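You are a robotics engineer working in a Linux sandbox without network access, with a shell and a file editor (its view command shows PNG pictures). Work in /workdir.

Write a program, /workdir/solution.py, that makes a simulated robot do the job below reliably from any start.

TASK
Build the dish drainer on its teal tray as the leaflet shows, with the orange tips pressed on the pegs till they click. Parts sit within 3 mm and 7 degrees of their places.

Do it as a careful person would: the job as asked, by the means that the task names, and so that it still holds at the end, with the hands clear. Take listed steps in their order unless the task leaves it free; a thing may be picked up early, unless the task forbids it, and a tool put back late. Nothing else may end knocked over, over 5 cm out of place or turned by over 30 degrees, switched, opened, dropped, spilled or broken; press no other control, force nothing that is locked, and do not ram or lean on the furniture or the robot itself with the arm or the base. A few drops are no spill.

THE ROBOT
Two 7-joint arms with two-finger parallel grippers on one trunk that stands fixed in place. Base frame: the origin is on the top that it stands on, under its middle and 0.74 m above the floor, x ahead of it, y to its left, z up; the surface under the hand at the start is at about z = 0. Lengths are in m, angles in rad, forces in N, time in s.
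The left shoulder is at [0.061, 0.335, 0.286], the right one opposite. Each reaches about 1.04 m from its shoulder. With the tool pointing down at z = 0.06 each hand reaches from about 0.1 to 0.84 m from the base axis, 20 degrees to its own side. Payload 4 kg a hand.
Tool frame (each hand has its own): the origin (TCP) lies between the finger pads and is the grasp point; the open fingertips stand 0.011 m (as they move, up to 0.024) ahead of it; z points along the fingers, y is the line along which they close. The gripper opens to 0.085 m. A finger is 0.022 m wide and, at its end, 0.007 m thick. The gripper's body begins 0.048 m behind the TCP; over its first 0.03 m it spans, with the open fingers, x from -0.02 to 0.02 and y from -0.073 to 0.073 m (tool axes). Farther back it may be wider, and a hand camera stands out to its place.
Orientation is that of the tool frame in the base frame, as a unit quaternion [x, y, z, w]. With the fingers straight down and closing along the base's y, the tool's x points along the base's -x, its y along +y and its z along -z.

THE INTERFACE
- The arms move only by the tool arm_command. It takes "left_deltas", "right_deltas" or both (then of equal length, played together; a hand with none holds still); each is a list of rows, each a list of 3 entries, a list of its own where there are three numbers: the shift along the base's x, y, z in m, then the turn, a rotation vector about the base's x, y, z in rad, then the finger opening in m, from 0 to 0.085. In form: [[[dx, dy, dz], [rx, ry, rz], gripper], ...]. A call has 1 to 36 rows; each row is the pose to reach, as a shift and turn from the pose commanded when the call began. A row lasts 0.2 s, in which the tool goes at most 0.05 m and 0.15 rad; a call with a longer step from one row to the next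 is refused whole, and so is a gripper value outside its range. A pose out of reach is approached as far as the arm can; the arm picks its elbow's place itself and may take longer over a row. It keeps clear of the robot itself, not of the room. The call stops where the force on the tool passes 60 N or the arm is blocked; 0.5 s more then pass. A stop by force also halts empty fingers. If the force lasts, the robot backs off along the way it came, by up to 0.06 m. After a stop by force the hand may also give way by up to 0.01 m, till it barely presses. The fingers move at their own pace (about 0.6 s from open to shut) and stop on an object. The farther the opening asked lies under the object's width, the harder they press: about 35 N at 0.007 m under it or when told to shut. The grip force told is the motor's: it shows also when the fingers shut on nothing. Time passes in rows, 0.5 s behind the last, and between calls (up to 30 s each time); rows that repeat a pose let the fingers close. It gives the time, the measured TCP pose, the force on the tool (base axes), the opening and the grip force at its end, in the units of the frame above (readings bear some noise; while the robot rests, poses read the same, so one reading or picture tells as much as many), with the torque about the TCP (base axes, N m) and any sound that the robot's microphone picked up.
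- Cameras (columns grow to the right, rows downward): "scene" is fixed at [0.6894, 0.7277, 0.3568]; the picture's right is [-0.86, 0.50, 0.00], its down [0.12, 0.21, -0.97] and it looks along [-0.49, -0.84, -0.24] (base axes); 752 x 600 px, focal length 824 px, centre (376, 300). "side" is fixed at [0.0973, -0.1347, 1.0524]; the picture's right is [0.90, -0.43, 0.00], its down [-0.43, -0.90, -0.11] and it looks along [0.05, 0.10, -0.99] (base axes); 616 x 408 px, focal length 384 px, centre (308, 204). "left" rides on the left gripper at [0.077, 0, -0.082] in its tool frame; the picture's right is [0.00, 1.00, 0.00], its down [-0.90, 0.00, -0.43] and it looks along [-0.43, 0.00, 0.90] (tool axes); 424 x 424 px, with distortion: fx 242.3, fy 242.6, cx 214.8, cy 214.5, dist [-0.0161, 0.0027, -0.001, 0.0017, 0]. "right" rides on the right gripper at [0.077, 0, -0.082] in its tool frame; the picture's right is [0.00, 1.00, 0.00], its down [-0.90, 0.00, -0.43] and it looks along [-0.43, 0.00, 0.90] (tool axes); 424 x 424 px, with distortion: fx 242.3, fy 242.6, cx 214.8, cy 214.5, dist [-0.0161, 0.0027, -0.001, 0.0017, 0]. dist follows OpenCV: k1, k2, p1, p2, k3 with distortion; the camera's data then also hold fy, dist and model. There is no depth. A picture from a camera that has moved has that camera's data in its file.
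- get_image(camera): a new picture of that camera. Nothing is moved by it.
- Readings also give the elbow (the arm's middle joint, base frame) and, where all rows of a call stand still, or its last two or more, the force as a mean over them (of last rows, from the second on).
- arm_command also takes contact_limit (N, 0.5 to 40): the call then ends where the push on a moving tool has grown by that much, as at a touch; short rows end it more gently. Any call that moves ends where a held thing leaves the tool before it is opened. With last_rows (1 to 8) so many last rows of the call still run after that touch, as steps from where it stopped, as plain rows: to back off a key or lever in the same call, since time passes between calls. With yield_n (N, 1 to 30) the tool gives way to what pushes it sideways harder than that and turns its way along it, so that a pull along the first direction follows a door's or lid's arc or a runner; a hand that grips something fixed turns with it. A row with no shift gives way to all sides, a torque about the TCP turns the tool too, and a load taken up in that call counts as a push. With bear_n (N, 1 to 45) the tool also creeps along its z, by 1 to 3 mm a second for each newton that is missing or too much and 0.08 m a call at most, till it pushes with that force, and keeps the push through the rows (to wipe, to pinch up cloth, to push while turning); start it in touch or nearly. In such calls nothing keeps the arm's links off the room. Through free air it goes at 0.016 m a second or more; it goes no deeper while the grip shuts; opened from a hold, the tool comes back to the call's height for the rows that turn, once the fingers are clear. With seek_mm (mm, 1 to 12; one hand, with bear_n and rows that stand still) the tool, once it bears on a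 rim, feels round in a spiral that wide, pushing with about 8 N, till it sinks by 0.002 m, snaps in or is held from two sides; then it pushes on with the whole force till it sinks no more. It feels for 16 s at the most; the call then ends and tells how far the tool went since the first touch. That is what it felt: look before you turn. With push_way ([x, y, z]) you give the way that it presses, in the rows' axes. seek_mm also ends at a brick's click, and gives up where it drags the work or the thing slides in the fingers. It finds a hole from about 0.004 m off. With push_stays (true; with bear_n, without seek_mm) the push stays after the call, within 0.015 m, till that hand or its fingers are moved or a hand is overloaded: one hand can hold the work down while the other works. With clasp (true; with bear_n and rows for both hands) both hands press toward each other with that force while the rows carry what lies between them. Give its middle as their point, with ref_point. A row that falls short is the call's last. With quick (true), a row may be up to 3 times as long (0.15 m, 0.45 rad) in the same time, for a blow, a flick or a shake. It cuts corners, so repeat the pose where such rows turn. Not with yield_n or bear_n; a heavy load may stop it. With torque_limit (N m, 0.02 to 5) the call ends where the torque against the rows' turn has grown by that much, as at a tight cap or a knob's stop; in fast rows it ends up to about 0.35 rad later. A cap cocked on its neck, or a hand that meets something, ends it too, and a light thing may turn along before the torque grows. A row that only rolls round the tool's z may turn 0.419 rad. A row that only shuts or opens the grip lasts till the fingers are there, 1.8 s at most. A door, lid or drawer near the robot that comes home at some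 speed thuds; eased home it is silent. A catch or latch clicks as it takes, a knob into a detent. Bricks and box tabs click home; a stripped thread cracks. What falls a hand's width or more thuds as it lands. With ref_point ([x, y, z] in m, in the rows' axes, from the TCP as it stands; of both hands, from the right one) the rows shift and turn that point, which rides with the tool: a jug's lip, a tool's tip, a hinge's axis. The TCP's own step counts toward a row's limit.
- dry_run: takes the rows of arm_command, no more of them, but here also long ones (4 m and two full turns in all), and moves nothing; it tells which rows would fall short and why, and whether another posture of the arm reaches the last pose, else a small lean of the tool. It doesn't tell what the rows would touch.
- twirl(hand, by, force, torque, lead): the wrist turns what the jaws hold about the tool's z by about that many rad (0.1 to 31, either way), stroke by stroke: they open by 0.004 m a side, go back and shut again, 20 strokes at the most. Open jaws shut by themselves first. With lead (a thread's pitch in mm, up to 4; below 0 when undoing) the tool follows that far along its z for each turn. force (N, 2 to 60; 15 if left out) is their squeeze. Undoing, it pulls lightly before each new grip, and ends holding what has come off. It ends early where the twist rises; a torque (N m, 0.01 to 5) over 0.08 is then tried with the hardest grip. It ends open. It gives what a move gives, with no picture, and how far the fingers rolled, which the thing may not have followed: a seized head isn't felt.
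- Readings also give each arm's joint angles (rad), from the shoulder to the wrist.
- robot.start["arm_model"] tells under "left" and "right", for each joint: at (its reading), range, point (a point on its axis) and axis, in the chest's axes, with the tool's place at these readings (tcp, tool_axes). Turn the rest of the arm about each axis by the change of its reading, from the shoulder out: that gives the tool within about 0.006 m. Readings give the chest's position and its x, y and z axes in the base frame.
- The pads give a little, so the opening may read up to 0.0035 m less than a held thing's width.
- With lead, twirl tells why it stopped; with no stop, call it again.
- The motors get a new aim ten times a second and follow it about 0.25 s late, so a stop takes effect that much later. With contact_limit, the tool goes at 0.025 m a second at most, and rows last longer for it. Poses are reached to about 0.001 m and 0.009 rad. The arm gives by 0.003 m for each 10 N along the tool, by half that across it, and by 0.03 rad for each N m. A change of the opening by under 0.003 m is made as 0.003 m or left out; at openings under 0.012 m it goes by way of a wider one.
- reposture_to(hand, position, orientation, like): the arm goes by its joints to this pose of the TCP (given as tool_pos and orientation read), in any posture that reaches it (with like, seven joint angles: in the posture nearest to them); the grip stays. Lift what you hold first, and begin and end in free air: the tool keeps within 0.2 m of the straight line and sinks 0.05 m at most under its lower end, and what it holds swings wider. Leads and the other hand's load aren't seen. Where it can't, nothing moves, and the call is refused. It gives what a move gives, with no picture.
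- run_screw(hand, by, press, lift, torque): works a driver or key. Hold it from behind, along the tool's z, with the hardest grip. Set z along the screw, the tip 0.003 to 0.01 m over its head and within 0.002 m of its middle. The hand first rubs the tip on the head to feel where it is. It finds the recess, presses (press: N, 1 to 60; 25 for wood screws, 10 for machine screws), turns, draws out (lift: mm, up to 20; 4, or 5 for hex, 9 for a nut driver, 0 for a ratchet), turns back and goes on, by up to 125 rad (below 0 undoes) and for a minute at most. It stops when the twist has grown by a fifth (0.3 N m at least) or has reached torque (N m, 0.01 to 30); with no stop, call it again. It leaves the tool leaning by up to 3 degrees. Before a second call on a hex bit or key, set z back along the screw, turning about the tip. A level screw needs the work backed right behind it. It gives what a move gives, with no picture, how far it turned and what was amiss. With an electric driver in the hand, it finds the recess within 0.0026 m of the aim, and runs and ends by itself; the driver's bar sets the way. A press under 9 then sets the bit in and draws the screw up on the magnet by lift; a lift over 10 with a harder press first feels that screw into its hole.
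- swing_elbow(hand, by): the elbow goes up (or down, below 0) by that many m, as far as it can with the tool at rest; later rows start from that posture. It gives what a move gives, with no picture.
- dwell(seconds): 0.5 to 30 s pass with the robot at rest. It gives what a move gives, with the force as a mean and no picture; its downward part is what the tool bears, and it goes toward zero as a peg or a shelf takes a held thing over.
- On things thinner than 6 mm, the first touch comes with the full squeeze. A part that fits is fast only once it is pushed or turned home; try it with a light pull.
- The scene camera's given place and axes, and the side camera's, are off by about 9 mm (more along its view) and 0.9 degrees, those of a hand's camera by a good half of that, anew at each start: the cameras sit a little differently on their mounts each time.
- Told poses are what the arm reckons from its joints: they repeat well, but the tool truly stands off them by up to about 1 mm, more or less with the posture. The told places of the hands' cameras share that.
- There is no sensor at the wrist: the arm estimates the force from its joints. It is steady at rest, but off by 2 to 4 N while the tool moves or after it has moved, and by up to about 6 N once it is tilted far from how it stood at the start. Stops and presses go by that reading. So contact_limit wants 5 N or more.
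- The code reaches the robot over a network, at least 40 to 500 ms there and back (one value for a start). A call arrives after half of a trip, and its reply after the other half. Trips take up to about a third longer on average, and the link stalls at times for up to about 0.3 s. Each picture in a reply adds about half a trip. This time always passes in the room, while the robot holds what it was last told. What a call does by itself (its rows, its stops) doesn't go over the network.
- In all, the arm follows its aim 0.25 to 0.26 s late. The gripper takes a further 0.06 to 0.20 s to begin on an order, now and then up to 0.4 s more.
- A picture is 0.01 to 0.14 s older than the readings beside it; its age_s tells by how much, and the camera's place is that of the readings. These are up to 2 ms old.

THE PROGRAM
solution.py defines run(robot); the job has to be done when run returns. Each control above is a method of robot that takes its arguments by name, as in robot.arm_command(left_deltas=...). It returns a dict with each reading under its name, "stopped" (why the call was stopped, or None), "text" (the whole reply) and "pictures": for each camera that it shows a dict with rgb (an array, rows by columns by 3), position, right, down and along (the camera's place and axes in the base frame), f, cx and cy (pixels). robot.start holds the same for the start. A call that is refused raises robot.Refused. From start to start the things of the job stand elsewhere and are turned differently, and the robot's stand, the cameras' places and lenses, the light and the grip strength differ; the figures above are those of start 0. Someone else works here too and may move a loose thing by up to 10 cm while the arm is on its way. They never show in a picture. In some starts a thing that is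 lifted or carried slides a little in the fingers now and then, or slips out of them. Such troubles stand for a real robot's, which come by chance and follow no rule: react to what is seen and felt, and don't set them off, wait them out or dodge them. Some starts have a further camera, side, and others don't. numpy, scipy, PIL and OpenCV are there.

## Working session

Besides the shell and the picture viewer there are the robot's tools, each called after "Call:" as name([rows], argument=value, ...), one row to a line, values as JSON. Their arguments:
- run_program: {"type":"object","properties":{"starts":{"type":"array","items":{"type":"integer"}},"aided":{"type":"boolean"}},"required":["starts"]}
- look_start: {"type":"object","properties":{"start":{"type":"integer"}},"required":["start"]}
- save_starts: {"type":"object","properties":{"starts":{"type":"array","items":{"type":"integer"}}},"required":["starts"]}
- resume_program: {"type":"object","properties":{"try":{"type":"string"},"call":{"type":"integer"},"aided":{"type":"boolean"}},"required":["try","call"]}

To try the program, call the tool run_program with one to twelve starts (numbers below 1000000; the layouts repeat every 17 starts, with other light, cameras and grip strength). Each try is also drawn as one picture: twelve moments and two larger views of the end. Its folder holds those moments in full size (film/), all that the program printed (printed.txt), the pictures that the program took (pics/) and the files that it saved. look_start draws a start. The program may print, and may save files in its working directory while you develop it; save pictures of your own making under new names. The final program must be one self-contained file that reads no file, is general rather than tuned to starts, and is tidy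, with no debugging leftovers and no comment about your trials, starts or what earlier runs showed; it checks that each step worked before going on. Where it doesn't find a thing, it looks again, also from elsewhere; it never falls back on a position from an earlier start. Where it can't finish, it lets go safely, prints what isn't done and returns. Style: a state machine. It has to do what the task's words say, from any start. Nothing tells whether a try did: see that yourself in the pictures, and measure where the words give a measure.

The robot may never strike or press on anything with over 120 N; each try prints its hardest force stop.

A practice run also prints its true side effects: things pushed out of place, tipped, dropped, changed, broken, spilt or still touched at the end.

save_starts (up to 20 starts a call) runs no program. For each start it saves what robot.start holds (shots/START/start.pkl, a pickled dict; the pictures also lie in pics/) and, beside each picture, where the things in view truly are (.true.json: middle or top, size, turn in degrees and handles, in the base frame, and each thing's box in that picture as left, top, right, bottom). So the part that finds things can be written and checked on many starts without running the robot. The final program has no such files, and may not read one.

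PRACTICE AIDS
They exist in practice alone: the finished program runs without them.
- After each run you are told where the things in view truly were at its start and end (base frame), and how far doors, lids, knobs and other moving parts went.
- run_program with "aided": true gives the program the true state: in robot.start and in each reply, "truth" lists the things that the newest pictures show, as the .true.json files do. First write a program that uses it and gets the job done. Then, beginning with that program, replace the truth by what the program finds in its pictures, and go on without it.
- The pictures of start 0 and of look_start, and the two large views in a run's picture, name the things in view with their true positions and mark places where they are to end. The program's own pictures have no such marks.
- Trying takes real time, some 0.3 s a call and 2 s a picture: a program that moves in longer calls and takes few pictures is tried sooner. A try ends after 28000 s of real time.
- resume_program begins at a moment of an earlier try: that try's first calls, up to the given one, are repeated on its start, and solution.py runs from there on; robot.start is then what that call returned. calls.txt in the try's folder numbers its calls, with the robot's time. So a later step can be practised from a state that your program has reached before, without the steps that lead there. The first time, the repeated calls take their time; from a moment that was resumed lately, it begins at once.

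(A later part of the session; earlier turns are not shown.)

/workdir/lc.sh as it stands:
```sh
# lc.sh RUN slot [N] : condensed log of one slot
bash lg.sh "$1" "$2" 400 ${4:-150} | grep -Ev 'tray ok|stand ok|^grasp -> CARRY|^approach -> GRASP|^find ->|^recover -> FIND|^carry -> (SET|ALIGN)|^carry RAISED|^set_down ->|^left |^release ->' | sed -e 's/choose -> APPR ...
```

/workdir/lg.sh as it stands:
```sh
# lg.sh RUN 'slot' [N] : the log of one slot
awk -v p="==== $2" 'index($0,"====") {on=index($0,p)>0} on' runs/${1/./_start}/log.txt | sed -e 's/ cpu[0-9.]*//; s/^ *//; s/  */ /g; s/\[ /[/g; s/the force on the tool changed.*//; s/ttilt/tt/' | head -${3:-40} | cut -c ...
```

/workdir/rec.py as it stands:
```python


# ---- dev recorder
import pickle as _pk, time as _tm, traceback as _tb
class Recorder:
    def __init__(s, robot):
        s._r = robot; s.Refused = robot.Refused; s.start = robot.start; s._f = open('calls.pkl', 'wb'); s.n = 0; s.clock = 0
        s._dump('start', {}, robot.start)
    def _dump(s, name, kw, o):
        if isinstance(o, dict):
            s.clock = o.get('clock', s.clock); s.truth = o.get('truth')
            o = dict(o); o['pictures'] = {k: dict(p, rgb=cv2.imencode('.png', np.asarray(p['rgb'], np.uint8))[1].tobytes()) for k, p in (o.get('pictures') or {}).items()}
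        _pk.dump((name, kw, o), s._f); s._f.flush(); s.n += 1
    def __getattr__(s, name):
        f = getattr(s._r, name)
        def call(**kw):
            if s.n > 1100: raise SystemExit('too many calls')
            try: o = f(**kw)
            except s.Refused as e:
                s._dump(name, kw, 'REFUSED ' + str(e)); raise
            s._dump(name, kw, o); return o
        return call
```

```bash
cd /workdir; for s in 49 50; do echo "== $s"; bash lc.sh 027.$s "divider" 70 170 | tail -n +4; done
```

```text
== 49
DROPPED at row 7 of 18 [345. -12. 241.]
#88 rediscover divider True v4 err [-0.7 1.2 0.1] tt 87
 #88 t236 divider right ACROSS lean 120 w46.6 cost 7.9 at [340. -13. 2.] tilt 87.0
#90 divider ok v1 q0.81 s112 d[-0. -0.5 0. ] r0.1 tilt 86.9 err [-0.8 0.7 0.3] tt 87
#93 divider ok v1 q0.76 s110 d[-2.6 -0.8 0.3] r0.4 tilt 87.3 err [-3.4 -0.1 0.3] tt 87
carry -> HAND_OVER #95 t271 
#99 held divider v2 q0.59 ev 95/97 d[-0.1 -1.4 -1.6] r0.6 tilt 63.3 err [-0.4 1.4 0.7] tt 63
#102 held divider v2 q0.56 ev 91/92 d[-0.2 -1. -1.6] r0.7 tilt 63.3 err [-0.6 1.8 0.8] tt 63
hand_over -> CARRY #106 t293 
DROPPED at row 17 of 21 [124. 115. 239.]
#122 rediscover divider True v4 err [0.1 -0.2 1.8] tt 0
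 #122 t330 divider left lean 16 w12 cost 1.0 at [125. 117. 20.] tilt 0.5
#125 divider ok v1 q0.65 s67 d[0.4 -0.5 -0. ] r0.3 tilt 0.5 err [0.6 -0.6 1.7] tt 0
#128 divider ok v1 q0.32 s61 d[0.9 1. 0.1] r1.7 tilt 0.8 err [1.2 0.4 1.8] tt 0
#130 play [] off [0. -0.1 -0.6] F[-1.8, 0.3, -1.4] w2.2 the held thing left the tool; the commanded 
carry -> FIND #131 t360 
#141 rediscover divider True v4 err [-0.4 -0.8 1.3] tt 0
 #141 t382 divider left lean 8 w12 cost 1.0 at [124. 118. 20.] tilt 0.6
#144 divider ok v1 q0.66 s53 d[0.7 0.6 -0.1] r0.7 tilt 0.3 err [0.1 -0.1 1.2] tt 0
#147 divider ok v1 q0.44 s71 d[0.4 -2. -0.1] r0.1 tilt 0.2 err [0.4 -2.1 1.1] tt 0
#151 cup ok v1 q0.82 s98 d[-0. -0.2 0.2] r0.4 tilt 0.5 err [1. -0.6 0.6] tt 0
#151 held divider v1 q0.50 ev 34/42 d[0.1 1.1 -0.2] r0.5 tilt 0.6 err [0.4 -1.5 0.5] tt 0
#153 cup ok v1 q0.80 s102 d[-0. -0. -0.] r0.2 tilt 0.4 err [1.1 -0.2 0.6] tt 0
#153 held divider v1 q0.51 ev 35/34 d[-0.1 0.2 0.1] r1.0 tilt 0.6 err [0.6 -1.2 0.7] tt 1
#155 cup ok v1 q0.73 s100 d[0.1 -0.2 -0.1] r0.2 tilt 0.3 err [1.1 -0.2 0.8] tt 0
#155 held divider v1 q0.53 ev 38/38 d[0.2 -1.3 0.6] r0.8 tilt 1.2 err [0.7 -1.6 1.5] tt 1
#157 cup ok v1 q0.75 s102 d[-0. 0.1 0.2] r0.3 tilt 0.4 err [1.2 -0.1 0.7] tt 0
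#157 held divider v1 q0.52 ev 36/36 d[-0.1 1.3 -0.4] r0.7 tilt 1.0 err [0.2 -1.5 0.9] tt 0
#159 cup ok v1 q0.73 s102 d[-0. -0. -0.2] r0.2 tilt 0.4 err [1.2 -0. 0.6] tt 0
#159 held divider v1 q0.55 ev 41/41 d[0.1 0. -0.1] r0.1 tilt 0.4 err [0.2 -1.1 0.7] tt 1
align -> INSERT #159 t422 misfit [0. 0.2 78.5] lean 0.7 w11.8
#161 play [7] off [-0.3 -0.3 5.8] F[-1.8, 1.0, 1.1] w11.8 
insert -> PRESS #161 t430 left 0.8
press -> RELEASE #161 t430 left 0.8
#164 divider ok v1 q0.65 s49 d[0.1 0.5 -78.8] r0.9 tilt 1.0 err [0.6 -0.1 -0.1] tt 0
check -> CHOOSE #164 t433 misfit [0.1 0.1 -0.3] lean 1.3 w20.7
choose -> INSPECT #164 t433 
#169 cup ok v2 q0.82 s145 d[0.1 0.5 -0.5] r0.7 tilt 0.3 err [-0.3 -0.6 -0.4] tt 0
#169 divider ok v2 q0.54 s78 d[0.2 -0.1 0.7] r1.0 tilt 0.5 err [-0.3 -0.4 -0.4] tt 0
inspect -> LEAVE #169 t443 
leave -> DONE #173 t461 
== 50
DROPPED at row 4 of 25 [414. -206. 242.]
#87 rediscover divider True v4 err [-1.3 2.7 -1.3] tt 90
 #87 t231 divider right ACROSS lean -90 w3.4 cost 7.8 at [311. 85. 24.] tilt 92.8
#90 divider ok v1 q0.72 s96 d[1.3 -2.8 0.3] r0.6 tilt 92.8 err [0. -0. -1.] tt 90
#93 divider ok v1 q0.45 s105 d[-0.1 -0.2 0.4] r0.5 tilt 92.9 err [-0. -0.3 -0.7] tt 90
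carry -> HAND_OVER #95 t268 
#100 held divider v2 q0.71 ev 118/115 d[-0.3 1.2 -0.2] r1.7 tilt 32.6 err [-0.7 0.7 -0.2] tt 31
#103 held divider v2 q0.64 ev 115/116 d[-0.1 1.2 -0. ] r1.6 tilt 32.6 err [-0.7 0.6 0. ] tt 31
hand_over -> CARRY #107 t293 
DROPPED at row 32 of 34 [252. 189. 238.]
#124 rediscover divider True v4 err [-0.1 0.8 0.7] tt 10
 #124 t339 divider left lean 0 w12 cost 1.0 at [255. 193. 85.] tilt 10.3
#126 divider ok v1 q0.80 s86 d[-1. -0.3 0.2] r1.0 tilt 10.4 err [-0.6 0.4 0.9] tt 10
#129 divider ok v1 q0.73 s93 d[0.2 -0.6 0.1] r1.4 tilt 10.4 err [-0.7 -0.1 1. ] tt 10
#133 cup ok v1 q0.78 s95 d[-0.2 -0.2 0.1] r0.5 tilt 0.4 err [0.3 1. 0.5] tt 0
#133 held divider v1 q0.70 ev 64/69 doubt d[1.2 1. -0.9] r1.2 tilt 1.0 err [-0.1 0.4 -0. ] tt 0
watch True
#137 cup ok v2 q0.72 s167 d[-0. 0.2 -0.5] r0.3 tilt 0.5 err [0.3 1.1 -0.1] tt 0
#137 held divider v2 q0.67 ev 92/93 d[1.1 1.1 -0.7] r0.8 tilt 0.5 err [0.2 1.2 0.2] tt 0
#140 cup ok v2 q0.72 s158 d[-0. 0.3 0.3] r0.3 tilt 0.5 err [0.2 0.9 -0.3] tt 0
#140 held divider v2 q0.69 ev 91/92 d[-0.5 0.2 -1.4] r0.4 tilt 0.4 err [-0. 1.3 2.4] tt 1
#143 cup ok v2 q0.70 s155 d[-0.1 -0.3 0.2] r0.6 tilt 0.2 err [0. 0.5 -0. ] tt 0
#143 held divider v2 q0.71 ev 86/94 SLID d[-0.5 -0.2 -3. ] r0.3 tilt 0.4 err [0.1 0.4 -0.2] tt 1
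#146 cup ok v2 q0.70 s155 d[0. 0. 0.] r0.0 tilt 0.3 err [0. 0.6 0. ] tt 0
#146 held divider v2 q0.70 ev 93/93 d[0.1 -0.1 0.1] r0.2 tilt 0.4 err [-0.3 -0.1 -0.9] tt 1
align -> INSERT #146 t386 misfit [-0.3 0.3 77.5] lean 0.5 w11.9
#148 play [7] off [0.4 -0.1 5.3] F[-0.2, 1.4, 2.1] w11.9 
insert -> PRESS #148 t395 left 0.3
press -> RELEASE #148 t395 left 0.3
#152 divider ok v2 q0.69 s92 d[0.6 -0.2 -76.8] r0.6 tilt 0.4 err [-0.1 0.3 0.5] tt 0
check -> CHOOSE #152 t398 misfit [-0. -0.1 0.7] lean 0.2 w21.3
choose -> INSPECT #152 t398 
#159 cup ok v2 q0.81 s181 d[0.3 0. -0.4] r0.3 tilt 0.1 err [0.1 1.8 -0.2] tt 0
#159 divider ok v2 q0.65 s96 d[-0.1 -0.1 0.2] r0.9 tilt 0.1 err [0. 1.6 0.3] tt 0
inspect -> LEAVE #159 t416 
leave -> DONE #161 t426 
```

```bash
cd /workdir; ls; cat mk.sh build.sh; wc -l src/*.py
```

```text
b1.py
b2.py
build.sh
cal0.npy
cols.pkl
core.py
core_025.py
core_old.py
dev.py
ed.py
exp1.py
exp2.py
fv.py
fv2.py
fv3.py
geo.py
hand.pkl
kin.py
lc.sh
lg.sh
lib.py
lint.py
log.py
m_p2.py
m_parts.py
m_tray.py
meas.py
mk.sh
mkhand.py
mont.py
o30a.txt
o30b.txt
p_tray.pkl
pics
r27.sh
rec.py
replay.py
res.py
route.pkl
rp.py
runs
short.sh
shots
slides.py
slips.py
solution.py
src
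src_013
src_025
start0
summ.py
t1.py
t10.py
t11.py
t12.py
t13.py
t14.py
t15.py
t16.py
t17.py
t18.py
t19.py
t2.py
t20.py
t21.py
t22.py
t23.py
t24.py
t25.py
t26.py
t27.py
t28.py
t29.py
t3.py
t30.py
t31.py
t32.py
t4.py
t5.py
t6.py
t7.py
t7b.py
t8.py
t9.py
th.py
th_cup.pkl
th_divider.pkl
th_hoop.pkl
th_peg.pkl
th_tip.pkl
tr.py
tv.py
v
cd /workdir; cat src/*.py > core.py; cat core.py rec.py log.py > solution.py; echo "_DROP_GROUPS = '$*'.split()" >> solution.py; python -m pyflakes core.py 2>/dev/null; python -c "import solution"
cd /workdir; cat src/*.py > core.py
    96 src/a_geom.py
   251 src/b_kit.py
   104 src/c_arm.py
   323 src/d_vision.py
   409 src/e_plan.py
    72 src/f_rig.py
   124 src/g_hunt.py
   169 src/h_table.py
   548 src/i_job.py
  2096 total
```

```bash
cd /workdir; cat src/i_job.py
```

```text
# ---------------------------------------------------------------- the job

State = enum.Enum("State", "START SURVEY CALIBRATE TAKE_STOCK CHOOSE APPROACH GRASP HAND_OVER CARRY ALIGN INSERT "
                           "PRESS RELEASE CHECK FIND RECOVER SET_DOWN INSPECT LEAVE DONE")
OVER_LEAFLETS = 0.3
SURVEY_SPOTS = ((0.2, 0.36), (0.46, 0.3), (0.27, 0.06))
WANTED = {HOOP_STAND: 1, PEG_STAND: 1, CUP: 1, TIP: 3}
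FEELING = [np.eye(4)] + [shift(1.5 * MM * math.cos(a), 1.5 * MM * math.sin(a)) for a in np.radians([0, 180, 60, 240, 120, 300])]
MOST_SETBACKS, MOST_JAMS = 8, 4
TIME_ALLOWED = 3000
DOWN = [0, 0, -1]


class Blocked(Exception):
    """A move had no clear way, or didn't get to its end."""


class Job:
    """The state machine: each state is the method of its name, which returns the next state."""

    def __init__(self, robot):
        self.state = State.START
        self.rig, self.table, self.slots = Rig(robot), Table(), leaflet_slots()
        self.slot, self.plan, self.failed_plans = self.slots[0], None, []
        self.hold = None  # while a part is in the hand, the tool's pose on it
        self.out = []  # the hands that aren't parked
        self.calibrated, self.views = [], []
        self.surveys, self.inspections, self.tray_just_found = 0, 0, False

    def run(self):
        while self.state is not State.DONE:
            if self.rig.clock > TIME_ALLOWED or self.slot.setbacks > MOST_SETBACKS + 3:
                self.state = State.LEAVE
            try:
                self.state = getattr(self, self.state.name.lower())()
            except (Blocked, self.rig.robot.Refused):
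                self.slot.setbacks += 1
                self.state = State.DONE if self.state is State.LEAVE else State.RECOVER
        undone = [slot.name for slot in self.slots if not slot.part]
        print("Not done: " + ", ".join(undone) + "." if undone else "The dish drainer is built.")

    # ---- moving and looking

    @property
    def tray(self):
        return self.slots[0].part

    @property
    def holding(self):
        return self.hold is not None

    def carried(self, hand):
        return [self.plan.part] if self.holding and hand == self.plan.hand else []

    def riding(self, hand):
        """Points of the hand and of what it holds, in the tool's frame."""
        points = hand_skin(round(max(self.rig.width(hand), self.rig.openings[hand]) / MM))
        for part in self.carried(hand):
            points = np.r_[points, moved(inverse(self.plan.grasp), part.shape.skin)]
        return points

    def other_arm(self, hand):
        return sum((self.rig.arm(other) for other in self.out if other != hand), Solids())

    def obstacles(self, hand):
        return self.table.solids(*self.carried(hand)) + self.other_arm(hand)

    def travel(self, hand, goal, lowest=CRUISE):
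        if hand not in self.out:
            self.out.append(hand)
        rows = route(hand, self.rig.tool(hand), goal, self.riding(hand), self.obstacles(hand), lowest)
        if rows is None or not self.rig.play(hand, rows + [goal]):
            raise Blocked

    def park_all(self, but=None):
        for hand in self.out[::-1]:
            if hand != but:
                self.travel(hand, parking(hand), CRUISE if self.calibrated else OVER_LEAFLETS)
                self.rig.reposture(hand, parking(hand))
                self.out.remove(hand)

    def rise(self, hand, level=CRUISE):
        self.rig.line(hand, lifted(self.rig.tool(hand), self.riding(hand), level), 0.02)

    def look(self, hand):
        for part in self.carried(hand):
            part.pose = self.rig.tool(hand) @ inverse(self.plan.grasp)
        view = self.rig.look(hand)
        view.hand += self.other_arm(hand)
        return view

    def look_at_tray(self):
        """Pictures by the hands that are out, made to agree on the tray; and whether the tray shows."""
        own, *further = (self.look(hand) for hand in sorted(self.out, key=lambda hand: hand != self.plan.hand))
        if not self.table.confirm(self.tray, [own]):
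            return [own, *further], bool(further) and self.table.confirm(self.tray, [own, *further])
        for view in further:
            self.table.register(view, self.tray)
        return [own, *further], True

    def look_round(self, hand, target, distance, slants, count, lowest=CRUISE):
        """Pictures of a point from several sides."""
        self.park_all(but=hand)
        views = []
        for tool in viewpoints(hand, self.rig.tool(hand), self.riding(hand), self.obstacles(hand), target, distance, slants, count, lowest):
            self.travel(hand, tool, lowest - 0.01)
            views.append(self.look(hand))
            for part in self.carried(hand):
                views[-1].hand += part.shape.solids.at(part.pose)
        return views

    def overview(self, hands):
        """Pictures of the whole table from high up, from other places each time."""
        scatter, views = np.random.default_rng(self.surveys).uniform(-0.06, 0.06, 2) * (self.surveys > 0), []
        self.surveys += 1
        lowest = CRUISE if self.calibrated else OVER_LEAFLETS + 0.01
        for hand in sorted(hands, key=lambda hand: hand not in self.out):
            for x, y in SURVEY_SPOTS + scatter:
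                views += self.look_round(hand, (x, y if hand == "left" else -y, 0), 0.48, (0, 10, 20), 1, lowest)
        return views

    def close_views(self, body):
        place = np.r_[moved(body.pose, body.shape.middle[None])[0, :2], 0.03]
        hand = self.plan.hand if self.holding else self.nearest_hand(place)
        self.back_off()
        if not self.holding:
            self.rig.openings[hand] = 0.085
        return self.look_round(hand, place, 0.39 if self.holding else 0.29, (10, 22, 34), 4)

    def back_off(self):
        for hand in self.out:
            self.rise(hand)

    def nearest_hand(self, place):
        return min(HANDS, key=lambda hand: np.linalg.norm(SHOULDER[hand] - place) - 0.2 * (hand in self.out))

    # ---- the part in work

    def seat(self):
        """The pose that the part is to have."""
        return self.slot.base.part.pose @ self.slot.seat @ self.plan.ending

    def tool_over_seat(self, height):
        """The tool's pose with the part upright, its foot that high over the seat."""
        seat, tray = self.seat(), self.tray.pose
        return frame(seat[:3, 3] + height * seat[:3, 2], (tray @ levelled(inverse(tray) @ seat))[:3, :3]) @ self.plan.grasp

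    def height_left(self):
        """How far the held part still is over its seat."""
        return misfit(self.rig.tool(self.plan.hand) @ inverse(self.plan.grasp), self.seat())[1]

    def still_holding(self):
        if self.holding and abs(self.rig.width(self.plan.hand) - self.plan.width) > 4.5 * MM:
            self.plan.part.pose = self.rig.tool(self.plan.hand) @ inverse(self.plan.grasp)
            self.open_jaws(TAKING_PLAY)
        return self.holding

    def open_jaws(self, play):
        self.rig.jaws(self.plan.hand, min(self.plan.width + play, 0.085))
        self.hold = None

    def withdraw(self, plan):
        """Opens a plan's hand and draws it back along its fingers."""
        self.rig.jaws(plan.hand, min(plan.width + LEAVING_PLAY, 0.085))
        self.rig.line(plan.hand, self.rig.tool(plan.hand) @ shift(z=-STAND_OFF), 0.015)

    def held_plans(self, seat):
        plan = self.plan
        return plans_for(plan.part, seat, self.table.solids(plan.part), {plan.hand: 0}, ([plan.grasp], [plan.grip], [0.0]))

    def put_aside(self):
        """Lowers the held part till it touches a free place of the table, and lets go."""
        self.plan = self.plan if self.plan.aside else next(self.held_plans(None), self.plan)
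        hand, part = self.plan.hand, self.plan.part
        with contextlib.suppress(Blocked):
            self.park_all(but=hand)
            if self.plan.aside:
                self.travel(hand, lifted(self.plan.ending @ self.plan.grasp, self.riding(hand)))
        lowest = moved(self.rig.tool(hand), self.riding(hand))[:, 2].min()
        self.rig.line(hand, shift(z=-lowest - 3 * MM) @ self.rig.tool(hand), 0.005, contact_limit=7)
        part.pose = self.rig.tool(hand) @ inverse(self.plan.grasp)
        self.open_jaws(LEAVING_PLAY)
        self.rise(hand)

    def sits_right(self, part, views=None):
        """Whether the pictures, or else new ones, show a part in its seat, as closely as the task asks."""
        if views is None:
            views = self.look_at_tray()[0]
        else:
            self.table.confirm(self.tray, views)
        if not self.table.confirm(part, views):
            return False
        beside, above, lean = misfit(part.pose, part.host.pose @ part.seat)
        return beside < 3 * MM and above < 3 * MM and lean < 7 * DEG

    def lose(self, body):
        self.slot.setbacks += 1
        self.table.lost = [other for other in self.table.lost if other is not body] + [body]
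        return State.FIND

    def spot(self, views):
        """Measures the part that is to be taken; gives the state to go to where it isn't as planned."""
        part = self.plan.part
        if not self.table.confirm(part, views):
            return self.lose(part)
        if not part.host and self.table.reverse(part, views):
            self.slot.setbacks += 1
            return State.CHOOSE
        return None

    def watch(self):
        """Brings the free hand to where it sees the held part from the side; tells whether it could."""
        hand, part = OTHER[self.plan.hand], self.plan.part
        arm = self.other_arm(hand)
        obstacles = self.table.solids(part) + arm + arm.at(shift(z=-self.height_left()))
        target = moved(part.pose, part.shape.middle[None] / 2)[0]
        tools = viewpoints(hand, self.rig.tool(hand), self.riding(hand), obstacles, target, 0.32, (35, 45, 55), 1,
                           along=self.rig.tool(self.plan.hand)[:3, 1])
        for tool in tools:
            self.travel(hand, tool, CRUISE - 0.01)
        return bool(tools)

    def held_fit(self, views):
        """The held part's fit, and whether it seems to have slid; one view may be deceived in that."""
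        part, grip = self.plan.part, self.plan.grip
        expected = self.rig.tool(self.plan.hand) @ inverse(self.hold)
        firm, slid = (fit(part.shape, expected, views, self.table.solids(part).grown(MM), grip.play(sliding),
                          expected @ grip.pinch(self.hold)) for sliding in (False, True))
        distance, angle = gap(slid.pose, firm.pose)
        gain = (slid.evidence - firm.evidence) / max(slid.evidence, 1) * (distance > 1.5 * MM or angle > 6 * DEG)
        return slid if gain > (0.04 if len(views) > 1 else 0.25) else firm, gain > 0.04

    def sight(self):
        """Measures the held part and its seat; gives the state to go to where that fails.

        In any doubt the other hand comes and adds its view.
        """
        part, base, tool = self.plan.part, self.slot.base.part, self.rig.tool(self.plan.hand)
        if not self.still_holding():
            return self.lose(part)
        views, tray_shows = self.look_at_tray()
        base_shows = tray_shows if base is self.tray else self.table.confirm(base, views)
        found, has_slid = self.held_fit(views)
        doubt = has_slid or found.quality < SEEN[part.shape] + 0.05 or not base_shows or self.plan.jams or -tool[2, 2] < 0.75
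        if doubt and len(self.out) == 1 and self.watch():
            return self.sight()
        if not (tray_shows or base_shows) and not self.tray_just_found:
            return self.lose(self.tray)
        if base is not self.tray and not base_shows:
            self.slot.base.part = None
            self.lose(base)
            return State.SET_DOWN
        if found.quality < SEEN[part.shape] - 0.05:
            raise Blocked
        part.pose, self.plan.grasp = found.pose, inverse(found.pose) @ tool
        slid, turned = gap(self.plan.grasp, self.hold)
        if slid > 3 * MM or turned > 3 * DEG:
            self.hold = self.plan.grip.settled(self.plan.grasp)
            return self.replan()
        return None

    def replan(self):
        """Sees whether a part that slid in the fingers can still be set in, and turned which way."""
        plans = list(self.held_plans(self.slot.base.part.pose @ self.slot.seat))
        if not plans:
            return State.SET_DOWN
        if any(np.allclose(plan.ending, self.plan.ending) for plan in plans):
            return None
        self.plan.ending = plans[0].ending
        return State.CARRY

    def best_plan(self, part):
        """The best untried way for a part to its seat: straight there, by way of the table, or from hand to hand."""
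        seat, obstacles = self.slot.base.part.pose @ self.slot.seat, self.table.solids(part)
        extra = 0 if self.plan and part is self.plan.part else 20
        hand_costs = {hand: extra + 0.4 * (hand not in self.out) for hand in HANDS}

        def untried(plans):
            return (plan for plan in plans if not any(plan.resembles(other) for other in self.failed_plans))

        plans = list(itertools.islice(untried(plans_for(part, seat, obstacles, hand_costs)), 1))
        if not part.host and (not plans or plans[0].cost > extra + 5):
            plans.append(way_round(part, seat, obstacles, untried(plans_for(part, None, obstacles, hand_costs))))
            if part.shape is not TIP:
                plans.append(way_across(part, seat, obstacles, untried(pickings(part, obstacles, hand_costs))))
        return min(filter(None, plans), key=lambda plan: plan.cost, default=None)

    # ---- the states

    def start(self):
        for hand in HANDS:
            self.rise(hand, OVER_LEAFLETS + 0.05)
        for hand in HANDS:
            self.rig.reposture(hand, parking(hand))
        self.out = []
        return State.SURVEY

    def survey(self):
        """Finds the tray, and the leaflets that the hands have to keep clear of."""
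        if self.surveys > 3:
            return State.LEAVE
        self.table, self.calibrated = Table(), []
        self.views = self.overview(HANDS)
        self.slots[0].part = next(iter(self.table.discover(TRAY, self.views, 1)), None)
        self.table.discover_leaflets(self.views)
        return State.CALIBRATE if self.tray and (self.table.having(LEAFLET) or self.surveys > 1) else State.SURVEY

    def calibrate(self):
        """Finds how each hand's camera truly sits, from pictures of the tray."""
        hand = next(hand for hand in HANDS[::-1] if hand not in self.calibrated)
        views = self.look_round(hand, self.tray.pose[:3, 3], 0.3, (10, 28), 5)
        found = views and calibrate(TRAY, self.tray.pose, views)
        if not found or found.quality < 0.62:
            self.rig.mounts[hand].error = np.zeros(7)
            return State.SURVEY
        self.table.move(self.tray, found.pose)
        self.views += views
        self.calibrated.append(hand)
        return State.TAKE_STOCK if len(self.calibrated) == len(HANDS) else State.CALIBRATE

    def take_stock(self):
        """Finds the parts, in the pictures at hand or else in new ones."""
        views, self.views, complete = self.views or self.overview(HANDS), [], True
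        for leaflet in self.table.having(LEAFLET):
            self.table.confirm(leaflet, views)
        for shape, count in WANTED.items():
            unknown = count - len(self.table.having(shape))
            if unknown > 0:
                complete &= len(self.table.discover(shape, views, unknown)) == unknown
        return State.CHOOSE if complete or self.surveys > 2 else State.TAKE_STOCK

    def choose(self):
        """Takes the leaflet's next step, and picks the part, the hand and the grasp for it."""
        open_slots = [slot for slot in self.slots[1:] if not slot.part and slot.base.part and slot.setbacks < MOST_SETBACKS]
        if not open_slots:
            return State.INSPECT
        self.slot = open_slots[0]
        parts = [part for part in self.table.known(*(slot.part for slot in self.slots)) if part.shape is self.slot.shape]
        if not parts:
            self.slot.setbacks += 1
            lost = [body for body in self.table.lost if body.shape is self.slot.shape]
            return self.lose(lost[0]) if lost else State.TAKE_STOCK
        plan = min(filter(None, map(self.best_plan, parts)), key=lambda plan: plan.cost, default=None)
        if plan is None:
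            self.failed_plans = []
            return self.lose(parts[self.slot.setbacks % len(parts)])
        self.plan = plan
        return State.APPROACH

    def approach(self):
        """Looks at the part from close by, to see that it is still there and just where."""
        hand, part = self.plan.hand, self.plan.part
        self.park_all(but=hand)
        self.rig.openings[hand] = min(self.plan.width + TAKING_PLAY, 0.085)
        self.travel(hand, lifted(part.pose @ self.plan.grasp @ shift(z=-0.06), self.riding(hand)))
        views = [self.look(hand)]
        if part.host:
            self.table.confirm(part.host, views)
        return self.spot(views) or State.GRASP

    def grasp(self):
        """Goes down to the part, sees it between the fingers, and takes it."""
        hand, part = self.plan.hand, self.plan.part
        goal = part.pose @ self.plan.grasp
        self.rig.line(hand, lifted(goal, self.riding(hand)))
        arrived = self.rig.line(hand, goal, 0.01, contact_limit=12)
        trouble = self.spot([self.look(hand)])
        if trouble:
            return trouble
        if not arrived and gap(self.rig.tool(hand), goal)[0] > 4 * MM:
            raise Blocked
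        self.rig.jaws(hand, max(self.plan.width - 10 * MM, 0))
        self.plan.grasp = self.hold = self.plan.grip.settled(inverse(part.pose) @ self.rig.tool(hand))
        part.host = None
        if self.rig.width(hand) < self.plan.width - 4.5 * MM:
            part.not_at += (moved(part.pose, np.multiply([self.plan.grip.point], MM))[0],)
        if not self.still_holding():
            self.failed_plans.append(self.plan)
            return self.lose(part)
        part.not_at = ()
        self.rig.line(hand, shift(z=0.03) @ self.rig.tool(hand), 0.01)
        return State.CARRY

    def carry(self):
        """Brings the part high over its seat."""
        hand = self.plan.hand
        if not self.still_holding():
            return self.lose(self.plan.part)
        if self.plan.aside or self.plan.jams >= MOST_JAMS or self.slot.setbacks >= MOST_SETBACKS:
            return State.SET_DOWN
        self.park_all(but=hand)
        if self.plan.onward:
            return State.HAND_OVER
        self.travel(hand, lifted(self.tool_over_seat(self.slot.depth + 0.03), self.riding(hand)))
        return self.sight() or State.ALIGN

    def hand_over(self):
        """Holds the part out to the other hand, which sees it, takes it, and goes on with it."""
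        giver, taker, part = self.plan, self.plan.onward, self.plan.part
        self.travel(giver.hand, giver.ending @ giver.grasp)
        part.pose = giver.ending
        self.rig.openings[taker.hand] = min(taker.width + TAKING_PLAY, 0.085)
        self.travel(taker.hand, giver.ending @ taker.grasp @ shift(z=-STAND_OFF))
        try:
            for back in (STAND_OFF / 3, 0):
                found = self.held_fit([self.look(giver.hand), self.look(taker.hand)])[0]
                if not self.still_holding() or found.quality < SEEN[part.shape] - 0.05:
                    raise Blocked
                if not self.rig.line(taker.hand, found.pose @ taker.grasp @ shift(z=-back), 0.01, contact_limit=10):
                    raise Blocked
            self.rig.jaws(taker.hand, max(taker.width - 10 * MM, 0))
            if abs(self.rig.width(taker.hand) - taker.width) > 4.5 * MM:
                raise Blocked
            self.plan, self.hold = taker, taker.grasp
        finally:
            self.withdraw(giver if self.plan is taker else taker)
        return State.CARRY

    def align(self):
        """Lowers the part to just over its seat, correcting by the pictures."""
        hand = self.plan.hand
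        for clear in np.array([18, 4, 4, 4]) * MM:
            if not self.rig.line(hand, self.tool_over_seat(self.slot.depth + clear), 0.01, contact_limit=10):
                raise Blocked
            trouble = self.sight()
            if trouble:
                return trouble
            beside = misfit(self.plan.part.pose, self.seat())[0]
            if clear < 5 * MM and beside < 0.7 * MM:
                break
        if beside > 2 * MM:
            raise Blocked
        return State.INSERT

    def insert(self):
        """Lowers the part into its seat; where it meets the rim instead, it feels for the opening."""
        hand, depth = self.plan.hand, self.slot.depth
        firmly_held = self.plan.grip.firm
        self.rig.heard.clear()
        for offset in FEELING[:1] if firmly_held else FEELING:
            mouth, inside, home = (offset @ self.tool_over_seat(height) for height in (depth + 3 * MM, depth - 6 * MM, -5 * MM))
            rows = straight(self.rig.tool(hand), mouth, 2 * MM) + straight(mouth, inside, 2 * MM) + straight(inside, home, 4 * MM)
            self.rig.play(hand, rows, contact_limit=7)
            if firmly_held and self.still_holding() and not self.is_home():
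                self.rig.play(hand, [self.rig.tool(hand)] * 5, bear_n=10, seek_mm=4, push_way=DOWN)
            if not self.still_holding() or self.height_left() < -4 * MM:
                break
            if self.height_left() < depth - 4 * MM:
                return State.PRESS
        raise Blocked

    def press(self):
        """Presses the part home, a tip till it clicks."""
        hand, part = self.plan.hand, self.plan.part
        for force in (25, 35) if part.shape is TIP else (12,):
            if not self.is_home():
                self.rig.play(hand, [self.rig.tool(hand)] * 5, bear_n=force, push_way=DOWN)
                self.rig.unload(hand)
        if self.still_holding() and self.is_home():
            part.host, part.seat = self.slot.base.part, self.slot.seat @ self.plan.ending
            if part.shape is TIP or self.plan.grip.firm or self.sits_right(part):
                return State.RELEASE
            part.host = None
        raise Blocked

    def is_home(self):
        if self.plan.part.shape is TIP:
            return "snap" in "".join(self.rig.heard)
        return self.height_left() < self.slot.depth / 3

    def release(self):
        hand = self.plan.hand
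        self.rig.unload(hand)
        self.open_jaws(LEAVING_PLAY)
        self.rig.line(hand, lifted(shift(z=0.04) @ self.rig.tool(hand), self.riding(hand)), 0.015)
        return State.CHECK

    def check(self):
        """Sees that the part stayed in its seat."""
        part = self.plan.part
        if not self.sits_right(part) and not self.sits_right(part, self.close_views(part)):
            return self.lose(part)
        self.slot.part, self.failed_plans, self.tray_just_found = part, [], False
        return State.CHOOSE

    def find(self):
        """Looks for a lost thing round where it was, then all over the table."""
        table, body, views = self.table, self.table.lost[-1], []
        seats = [slot.base.part.pose @ slot.seat for slot in self.slots[1:] if slot.shape is body.shape and slot.base.part]
        seats += [stand.pose @ seat for stand in table.bodies for shape, seat in STOCK.get(stand.shape, ()) if shape is body.shape]
        for wide in (False, True):
            views += self.overview([self.plan.hand] if self.holding else HANDS) if wide else self.close_views(body)
            host = body.host
            in_place = host and (table.confirm(host, views) or table.rediscover(host, views)) and table.confirm(body, views)
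            if in_place or table.rediscover(body, views, seats):
                table.lost.pop()
                self.tray_just_found |= body is self.tray
                break
        if self.tray in table.lost:
            return State.LEAVE
        return State.CARRY if self.holding else State.CHOOSE

    def recover(self):
        """Backs off after a move that failed."""
        had_part, has_part = self.holding, self.still_holding()
        self.back_off()
        if len(self.calibrated) < len(HANDS):
            return State.START
        if has_part:
            self.plan.jams, self.tray_just_found = self.plan.jams + 1, False
            return State.FIND if self.tray in self.table.lost else State.CARRY
        if had_part:
            self.slot.setbacks -= 1
            return self.lose(self.plan.part)
        if self.plan:
            self.failed_plans.append(self.plan)
        return State.CHOOSE

    def set_down(self):
        """Lets go of a part that can't be set in as it is held."""
        self.put_aside()
        self.slot.setbacks += 1
        return State.CHOOSE

    def inspect(self):
        """Looks at the whole drainer from two sides; what has left its seat is done again."""
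        self.inspections += 1
        middle = self.tray.pose[:3, 3] + [0, 0, 0.05]
        views = self.look_round(self.nearest_hand(middle), middle, 0.33, (15, 30), 2)
        for slot in self.slots[1:]:
            part = slot.part
            if part and not self.sits_right(part, views) and not self.sits_right(part, self.close_views(part)):
                self.slot, slot.part = slot, None
                if self.inspections < 3:
                    return self.lose(part)
        return State.LEAVE

    def leave(self):
        if self.still_holding():
            self.put_aside()
        self.park_all()
        return State.DONE


def run(robot):
    Job(robot).run()
```

```bash
cd /workdir; cat log.py; cat rec.py; cat lc.sh lg.sh; cat t23.py
```

```text
# ---- dev logging
import random as _rnd
_LOG = []
def _log(*a):
    with open('log.txt', 'a') as f: print(*a, file=f)
_SH = {'drainer tray': TRAY, 'plate hoop': HOOP, 'cup peg': PEG, 'cutlery cup': CUP, 'cup divider': DIVIDER, 'peg tip': TIP, 'hoop block': HOOP_STAND, 'peg block': PEG_STAND}
_R = [None]; _J = [None]
_fit = fit
_so = lambda s: (s.poses, s.halves, s.rounds)
def fit(shape, pose, views, others, spread, pivot=None):
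    f = _fit(shape, pose, views, others, spread, pivot); _all.append(f)
    if _in[0]:
        with open('fits.pkl', 'ab') as o: _pk.dump(dict(n=_R[0].n, name=shape.name, solids=_so(shape.solids), edges=shape.edges.astype(np.float32), pose=pose, views=[(v.n, v.mount.error) for v in views], others=_so(others), spread=spread, pivot=pivot, result=f.pose, q=f.quality), o)
    return f
_in = [False]; _all = []
_look = Rig.look
def look(self, hand):
    v = _look(self, hand); v.n = _R[0].n; v.truth = _R[0].truth; return v
Rig.look = look
def _vs_truth(shape, pose, views):
    c = [t for v in views for t in v.truth or [] if _SH.get(t['name']) is shape]
    if not c: return ''
    m = moved(pose, shape.middle[None])[0]; t = min(c, key=lambda t: np.linalg.norm(m - t['centre']))
    return f" err {((m - t['centre']) * 1000).round(1)} tt {t['tilt']}"
def _tilt(p): return round(math.degrees(math.acos(min(p[2, 2], 1))), 1)
def _mm(d): return (d[:3] * 1000).round(1)
_confirm = Table.confirm
def confirm(self, body, views):
    before = body.pose; _in[0] = True; ok = _confirm(self, body, views); _in[0] = False; f = _all[-1]; _all.clear(); d = difference(f.pose, before)
    _log(f"     #{_R[0].n} {body.shape.name} {'ok' if ok else 'NO'} v{len(views)} q{f.quality:.2f} s{f.shown:.0f} d{_mm(d)} r{math.degrees(np.linalg.norm(d[3:])):.1f} tilt {_tilt(f.pose)}" + _vs_truth(body.shape, f.pose, views))
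    return ok
Table.confirm = confirm
_held = Job.held_fit
def held_fit(self, views):
    _in[0] = True; f, s = _held(self, views); _in[0] = False; a, b = _all[-2:]; _all.clear(); d = difference(f.pose, self.plan.part.pose)
    _log(f"     #{_R[0].n} held {self.plan.part.shape.name} v{len(views)} q{f.quality:.2f} ev {a.evidence:.0f}/{b.evidence:.0f} {'SLID' if f is b else 'doubt' if s else ''} d{_mm(d)} r{math.degrees(np.linalg.norm(d[3:])):.1f} tilt {_tilt(f.pose)}" + _vs_truth(self.plan.part.shape, f.pose, views))
    if f is b: _LOG.append(f'{self.slot.name}:slid')
    return f, s
Job.held_fit = held_fit
_watch = Job.watch
def watch(self):
    ok = _watch(self); _LOG.append(f"{self.slot.name}:watch{'' if ok else ' NONE'}"); _log('     watch', ok); return ok
Job.watch = watch
_redis = Table.rediscover
def rediscover(self, body, views, seats=()):
    with open('finds.pkl', 'ab') as o: _pk.dump(dict(n=_R[0].n, body=self.bodies.index(body), bodies=[(b.shape.name, b.pose, b in self.lost) for b in self.bodies], seats=list(seats), views=[(v.n, v.mount.error) for v in views]), o)
    _all.clear(); ok = _redis(self, body, views, seats)
    _log(f'     #{_R[0].n} rediscover', body.shape.name, ok, f'v{len(views)}', ' | '.join(f'q{f.quality:.2f} e{f.evidence:.0f} {(moved(f.pose, body.shape.middle[None])[0] * 1000).round()} t{_tilt(f.pose):.0f}' for f in sorted(_all, key=lambda f: -f.evidence)[:3]), _vs_truth(body.shape, body.pose, views)); return ok
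Table.rediscover = rediscover
_rev = Table.reverse
def reverse(self, body, views):
    r = _rev(self, body, views); _all.clear()
    if r: _log('     REVERSED', body.shape.name, _tilt(body.pose)); _LOG.append(f'{_J[0].slot.name}:reversed')
    return r
Table.reverse = reverse
_search = search
def search(shape, *a, **k):
    F = _search(shape, *a, **k)
    _log('     search', shape.name, ' | '.join(f'q{f.quality:.2f} s{f.shown:.0f} {(f.pose[:3, 3] * 1000).round()} t{_tilt(f.pose):.0f}' for f in F[:5])); return F
_play = Rig.play
def play(self, hand, poses, **o):
    J = _J[0]
    if _DROP[0] and J.holding and hand == J.plan.hand and len(poses) > 5:
        _DROP[0] = False; room = J.table.solids(J.plan.part).distance(np.array([[*p[:2, 3], 0.02] for p in poses])); k = _rnd.choice([i for i in range(1, len(poses) - 1) if room[i] > min(_OPEN, room[1:-1].max() - 1e-6)])
        if _TILT is None:
            steps = poses[:k + 3][-20:]
            if k + 3 > 20: _play(self, hand, poses[:k + 3 - 20])
            kw = self.rows(hand, steps)
            for row in kw[hand + '_deltas'][-3:]: row[2] = min(J.plan.width + 0.006, 0.085)
            self.note(self.robot.arm_command(**kw))
        else:
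            a = _rnd.uniform(0, 6.3); poses = poses[:k + 1] + straight(poses[k], nudged(poses[k], [0, 0, 0, _TILT * math.cos(a), _TILT * math.sin(a), 0])); k = len(poses) - 1; _play(self, hand, poses + [poses[k]] * 2)
            self.openings[hand] = min(J.plan.width + 0.006, 0.085); _play(self, hand, [poses[k]] * 4)
        _log(f'     DROPPED at row {k} of {len(poses)}', (poses[k][:3, 3] * 1000).round()); self.jaws(hand, max(J.plan.width - 0.01, 0)); return False
    ok = _play(self, hand, poses, **o); r = self.reading
    if 'left the tool' in str(r['stopped']): _LOG.append(f'{J.slot.name}:SLIP')
    if not ok or r.get('heard') or 'bear_n' in o:
        d = difference(self.tool(hand), poses[-1]); why = (r['stopped'] or '): SHORT ' + str(r[hand + '_joint angles'])) if not ok else ''
        _log(f"     #{_R[0].n} play {list(o.values())[:2]} off {_mm(d)} F{r[hand + '_force']} w{r[hand + '_width'] * 1000:.1f} {why[why.find('):') + 2:][:45]} {r.get('heard') or ''}")
    return ok
Rig.play = play
_DROP = [False]; _DROPS = []
_HOOK = lambda J: None
_TILT = None; _OPEN = -1; _ABORT = 6; _UNTIL = None; _RESUME = None; _SKIP = []; _SEED = 0
class _Quit(BaseException): pass
import io as _io, base64 as _b64
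_PERS = {s.name: s for s in (*KINDS, LEAFLET, WALL)}
class _Pickler(_pk.Pickler):
    def persistent_id(s, o):
        if isinstance(o, Shape): return ('shape', o.name)
        if isinstance(o, State): return ('view', 0)
        if isinstance(o, Recorder): return ('robot', 0)
        if isinstance(o, View): return ('view', 0)
        if isinstance(o, dict) and 'pictures' in o: return ('reading', {k: v for k, v in o.items() if k not in ('pictures', 'truth', 'text')})
        if isinstance(o, type) and o.__name__ in ('Job', 'Rig', 'Table', 'Body', 'Slot', 'Plan', 'Grip', 'Mount'): return ('class', o.__name__)
class _Unpickler(_pk.Unpickler):
    def persistent_load(s, p): return {'shape': lambda: _PERS[p[1]], 'robot': lambda: _R[0], 'view': lambda: None, 'reading': lambda: p[1], 'class': lambda: globals()[p[1]]}[p[0]]()
def _snapshot(job, name):
    b = _io.BytesIO(); _Pickler(b).dump(job)
    with open('states.pkl', 'ab') as o: _pk.dump((_R[0].n, name, job.slot.name, b.getvalue()), o)
def _wrap(name):
    f = getattr(Job, name)
    def g(self):
        t = _tm.process_time()
        if name in ('choose', 'carry', 'find', 'approach', 'align', 'inspect', 'hand_over'): _snapshot(self, name)
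        if self.slot.setbacks >= _ABORT: _LOG.append(f'{self.slot.name}:ABORT'); raise _Quit
        if name == 'choose' and _UNTIL and any(s.part and s.name == _UNTIL for s in self.slots): raise _Quit
        if name == 'carry' and self.slot.name in _DROPS and not self.plan.aside and not self.plan.onward and self.holding: _DROPS.remove(self.slot.name); self.slot.setbacks = 0; _DROP[0] = True; _LOG.append(f'{self.slot.name}:DROP')
        try: s = f(self)
        except Exception as e:
            _log(f'  {name} RAISED {e!r} line', _tb.extract_tb(e.__traceback__)[-1].name, _tb.extract_tb(e.__traceback__)[-1].lineno); _LOG[-1:] in ([f'{self.slot.name}:DROP'], [f'{self.slot.name}:SLIP']) or _LOG.append(f'{self.slot.name}:{name}!')
            if name in ('insert', 'press'): _log('     left', round(self.height_left() * 1000, 1))
            raise
        x = ''
        if name == 'choose' and s is State.APPROACH:
            p = self.plan; x = f"==== {self.slot.name} {p.hand} {'ASIDE ' + str(_tilt(p.ending)) if p.aside else 'ACROSS' if p.onward else ''} lean {math.degrees(math.atan2(-p.grasp[2, 0], -p.grasp[2, 2])):.0f} w{p.grip.width} cost {p.cost % 20:.1f} at {(p.part.pose[:3, 3] * 1000).round()} tilt {_tilt(p.part.pose)}"
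        if name in ('align', 'check') and s is not State.FIND and self.slot.base.part:
            o = inverse(self.seat()) @ self.plan.part.pose; x = f'misfit {_mm(o[:3, 3])} lean {_tilt(o)} w{self.rig.width(self.plan.hand) * 1000:.1f}'
        if name in ('insert', 'press') and self.holding: x += f' left {self.height_left() * 1000:.1f}'
        if name == 'calibrate': x = str({h: (m.error * [1e3, 1e3, 1e3, 57, 57, 57, 100]).round(1) for h, m in self.rig.mounts.items()})
        if name == 'hand_over': _LOG.append(f'{self.slot.name}:handed')
        if s is State.SET_DOWN: _LOG.append(f'{self.slot.name}:set down')
        if s is State.FIND: _LOG.append(f'{self.slot.name}:{name}>lost {self.table.lost[-1].shape.name}') if name != 'recover' else 0
        _log(f'  {name} -> {s.name} #{_R[0].n} t{_R[0].clock:.0f} cpu{_tm.process_time() - t:.1f} {x}'); return s
    setattr(Job, name, g)
for _s in State:
    if _s is not State.DONE: _wrap(_s.name.lower())
def run(robot):
    np.set_printoptions(suppress=True, linewidth=250)
    _R[0] = Recorder(robot); _J[0] = Job(_R[0]); _rnd.seed(_SEED or int(np.asarray(robot.start['pictures']['scene']['rgb']).sum())); state = State.START
    if _RESUME: _J[0] = _Unpickler(_io.BytesIO(_b64.b64decode(_RESUME[1]))).load(); state = State[_RESUME[0].upper()]
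    _HOOK(_J[0])
    _J[0].slots = [s for s in _J[0].slots if not any(k in s.name for k in _SKIP)]
    for group in _DROP_GROUPS:
        names = [s.name for s in _J[0].slots if any(g in s.name for g in group.strip('+123456789').split('|'))]
        _DROPS.extend(names * int(group[-1]) if '+' in group else [_rnd.choice(names)])
    _J[0].state = state
    try: _J[0].run()
    except _Quit: pass
    finally:
        out = []; last = None
        for e in _LOG:
            slot, what = e.split(':'); out.append(what if slot == last else f'[{slot}] {what}'); last = slot
        print(f't{_R[0].clock:.0f} ' + ', '.join(out)[:700])


# ---- dev recorder
import pickle as _pk, time as _tm, traceback as _tb
class Recorder:
    def __init__(s, robot):
        s._r = robot; s.Refused = robot.Refused; s.start = robot.start; s._f = open('calls.pkl', 'wb'); s.n = 0; s.clock = 0
        s._dump('start', {}, robot.start)
    def _dump(s, name, kw, o):
        if isinstance(o, dict):
            s.clock = o.get('clock', s.clock); s.truth = o.get('truth')
            o = dict(o); o['pictures'] = {k: dict(p, rgb=cv2.imencode('.png', np.asarray(p['rgb'], np.uint8))[1].tobytes()) for k, p in (o.get('pictures') or {}).items()}
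        _pk.dump((name, kw, o), s._f); s._f.flush(); s.n += 1
    def __getattr__(s, name):
        f = getattr(s._r, name)
        def call(**kw):
            if s.n > 1100: raise SystemExit('too many calls')
            try: o = f(**kw)
            except s.Refused as e:
                s._dump(name, kw, 'REFUSED ' + str(e)); raise
            s._dump(name, kw, o); return o
        return call
# lc.sh RUN slot [N] : condensed log of one slot
bash lg.sh "$1" "$2" 400 ${4:-150} | grep -Ev 'tray ok|stand ok|^grasp -> CARRY|^approach -> GRASP|^find ->|^recover -> FIND|^carry -> (SET|ALIGN)|^carry RAISED|^set_down ->|^left |^release ->' | sed -e 's/choose -> APPROACH//; s/==== //; s/ |.* err/ err/' | head -${3:-60}
# lg.sh RUN 'slot' [N] : the log of one slot
awk -v p="==== $2" 'index($0,"====") {on=index($0,p)>0} on' runs/${1/./_start}/log.txt | sed -e 's/ cpu[0-9.]*//; s/^ *//; s/  */ /g; s/\[ /[/g; s/the force on the tool changed.*//; s/ttilt/tt/' | head -${3:-40} | cut -c1-${4:-150}
# smoke test of the dev build under runpy: snapshot of a fresh job
import runpy,pickle,os
os.chdir('/tmp'); g=runpy.run_path('/workdir/solution.py')
class R: start=pickle.load(open('/workdir/shots/0/start.pkl','rb')); Refused=Exception
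G=g['run'].__globals__; r=G['Recorder'](R); G['_R'][0]=r; G['_snapshot'](G['Job'](r),'x'); print('ok')
```

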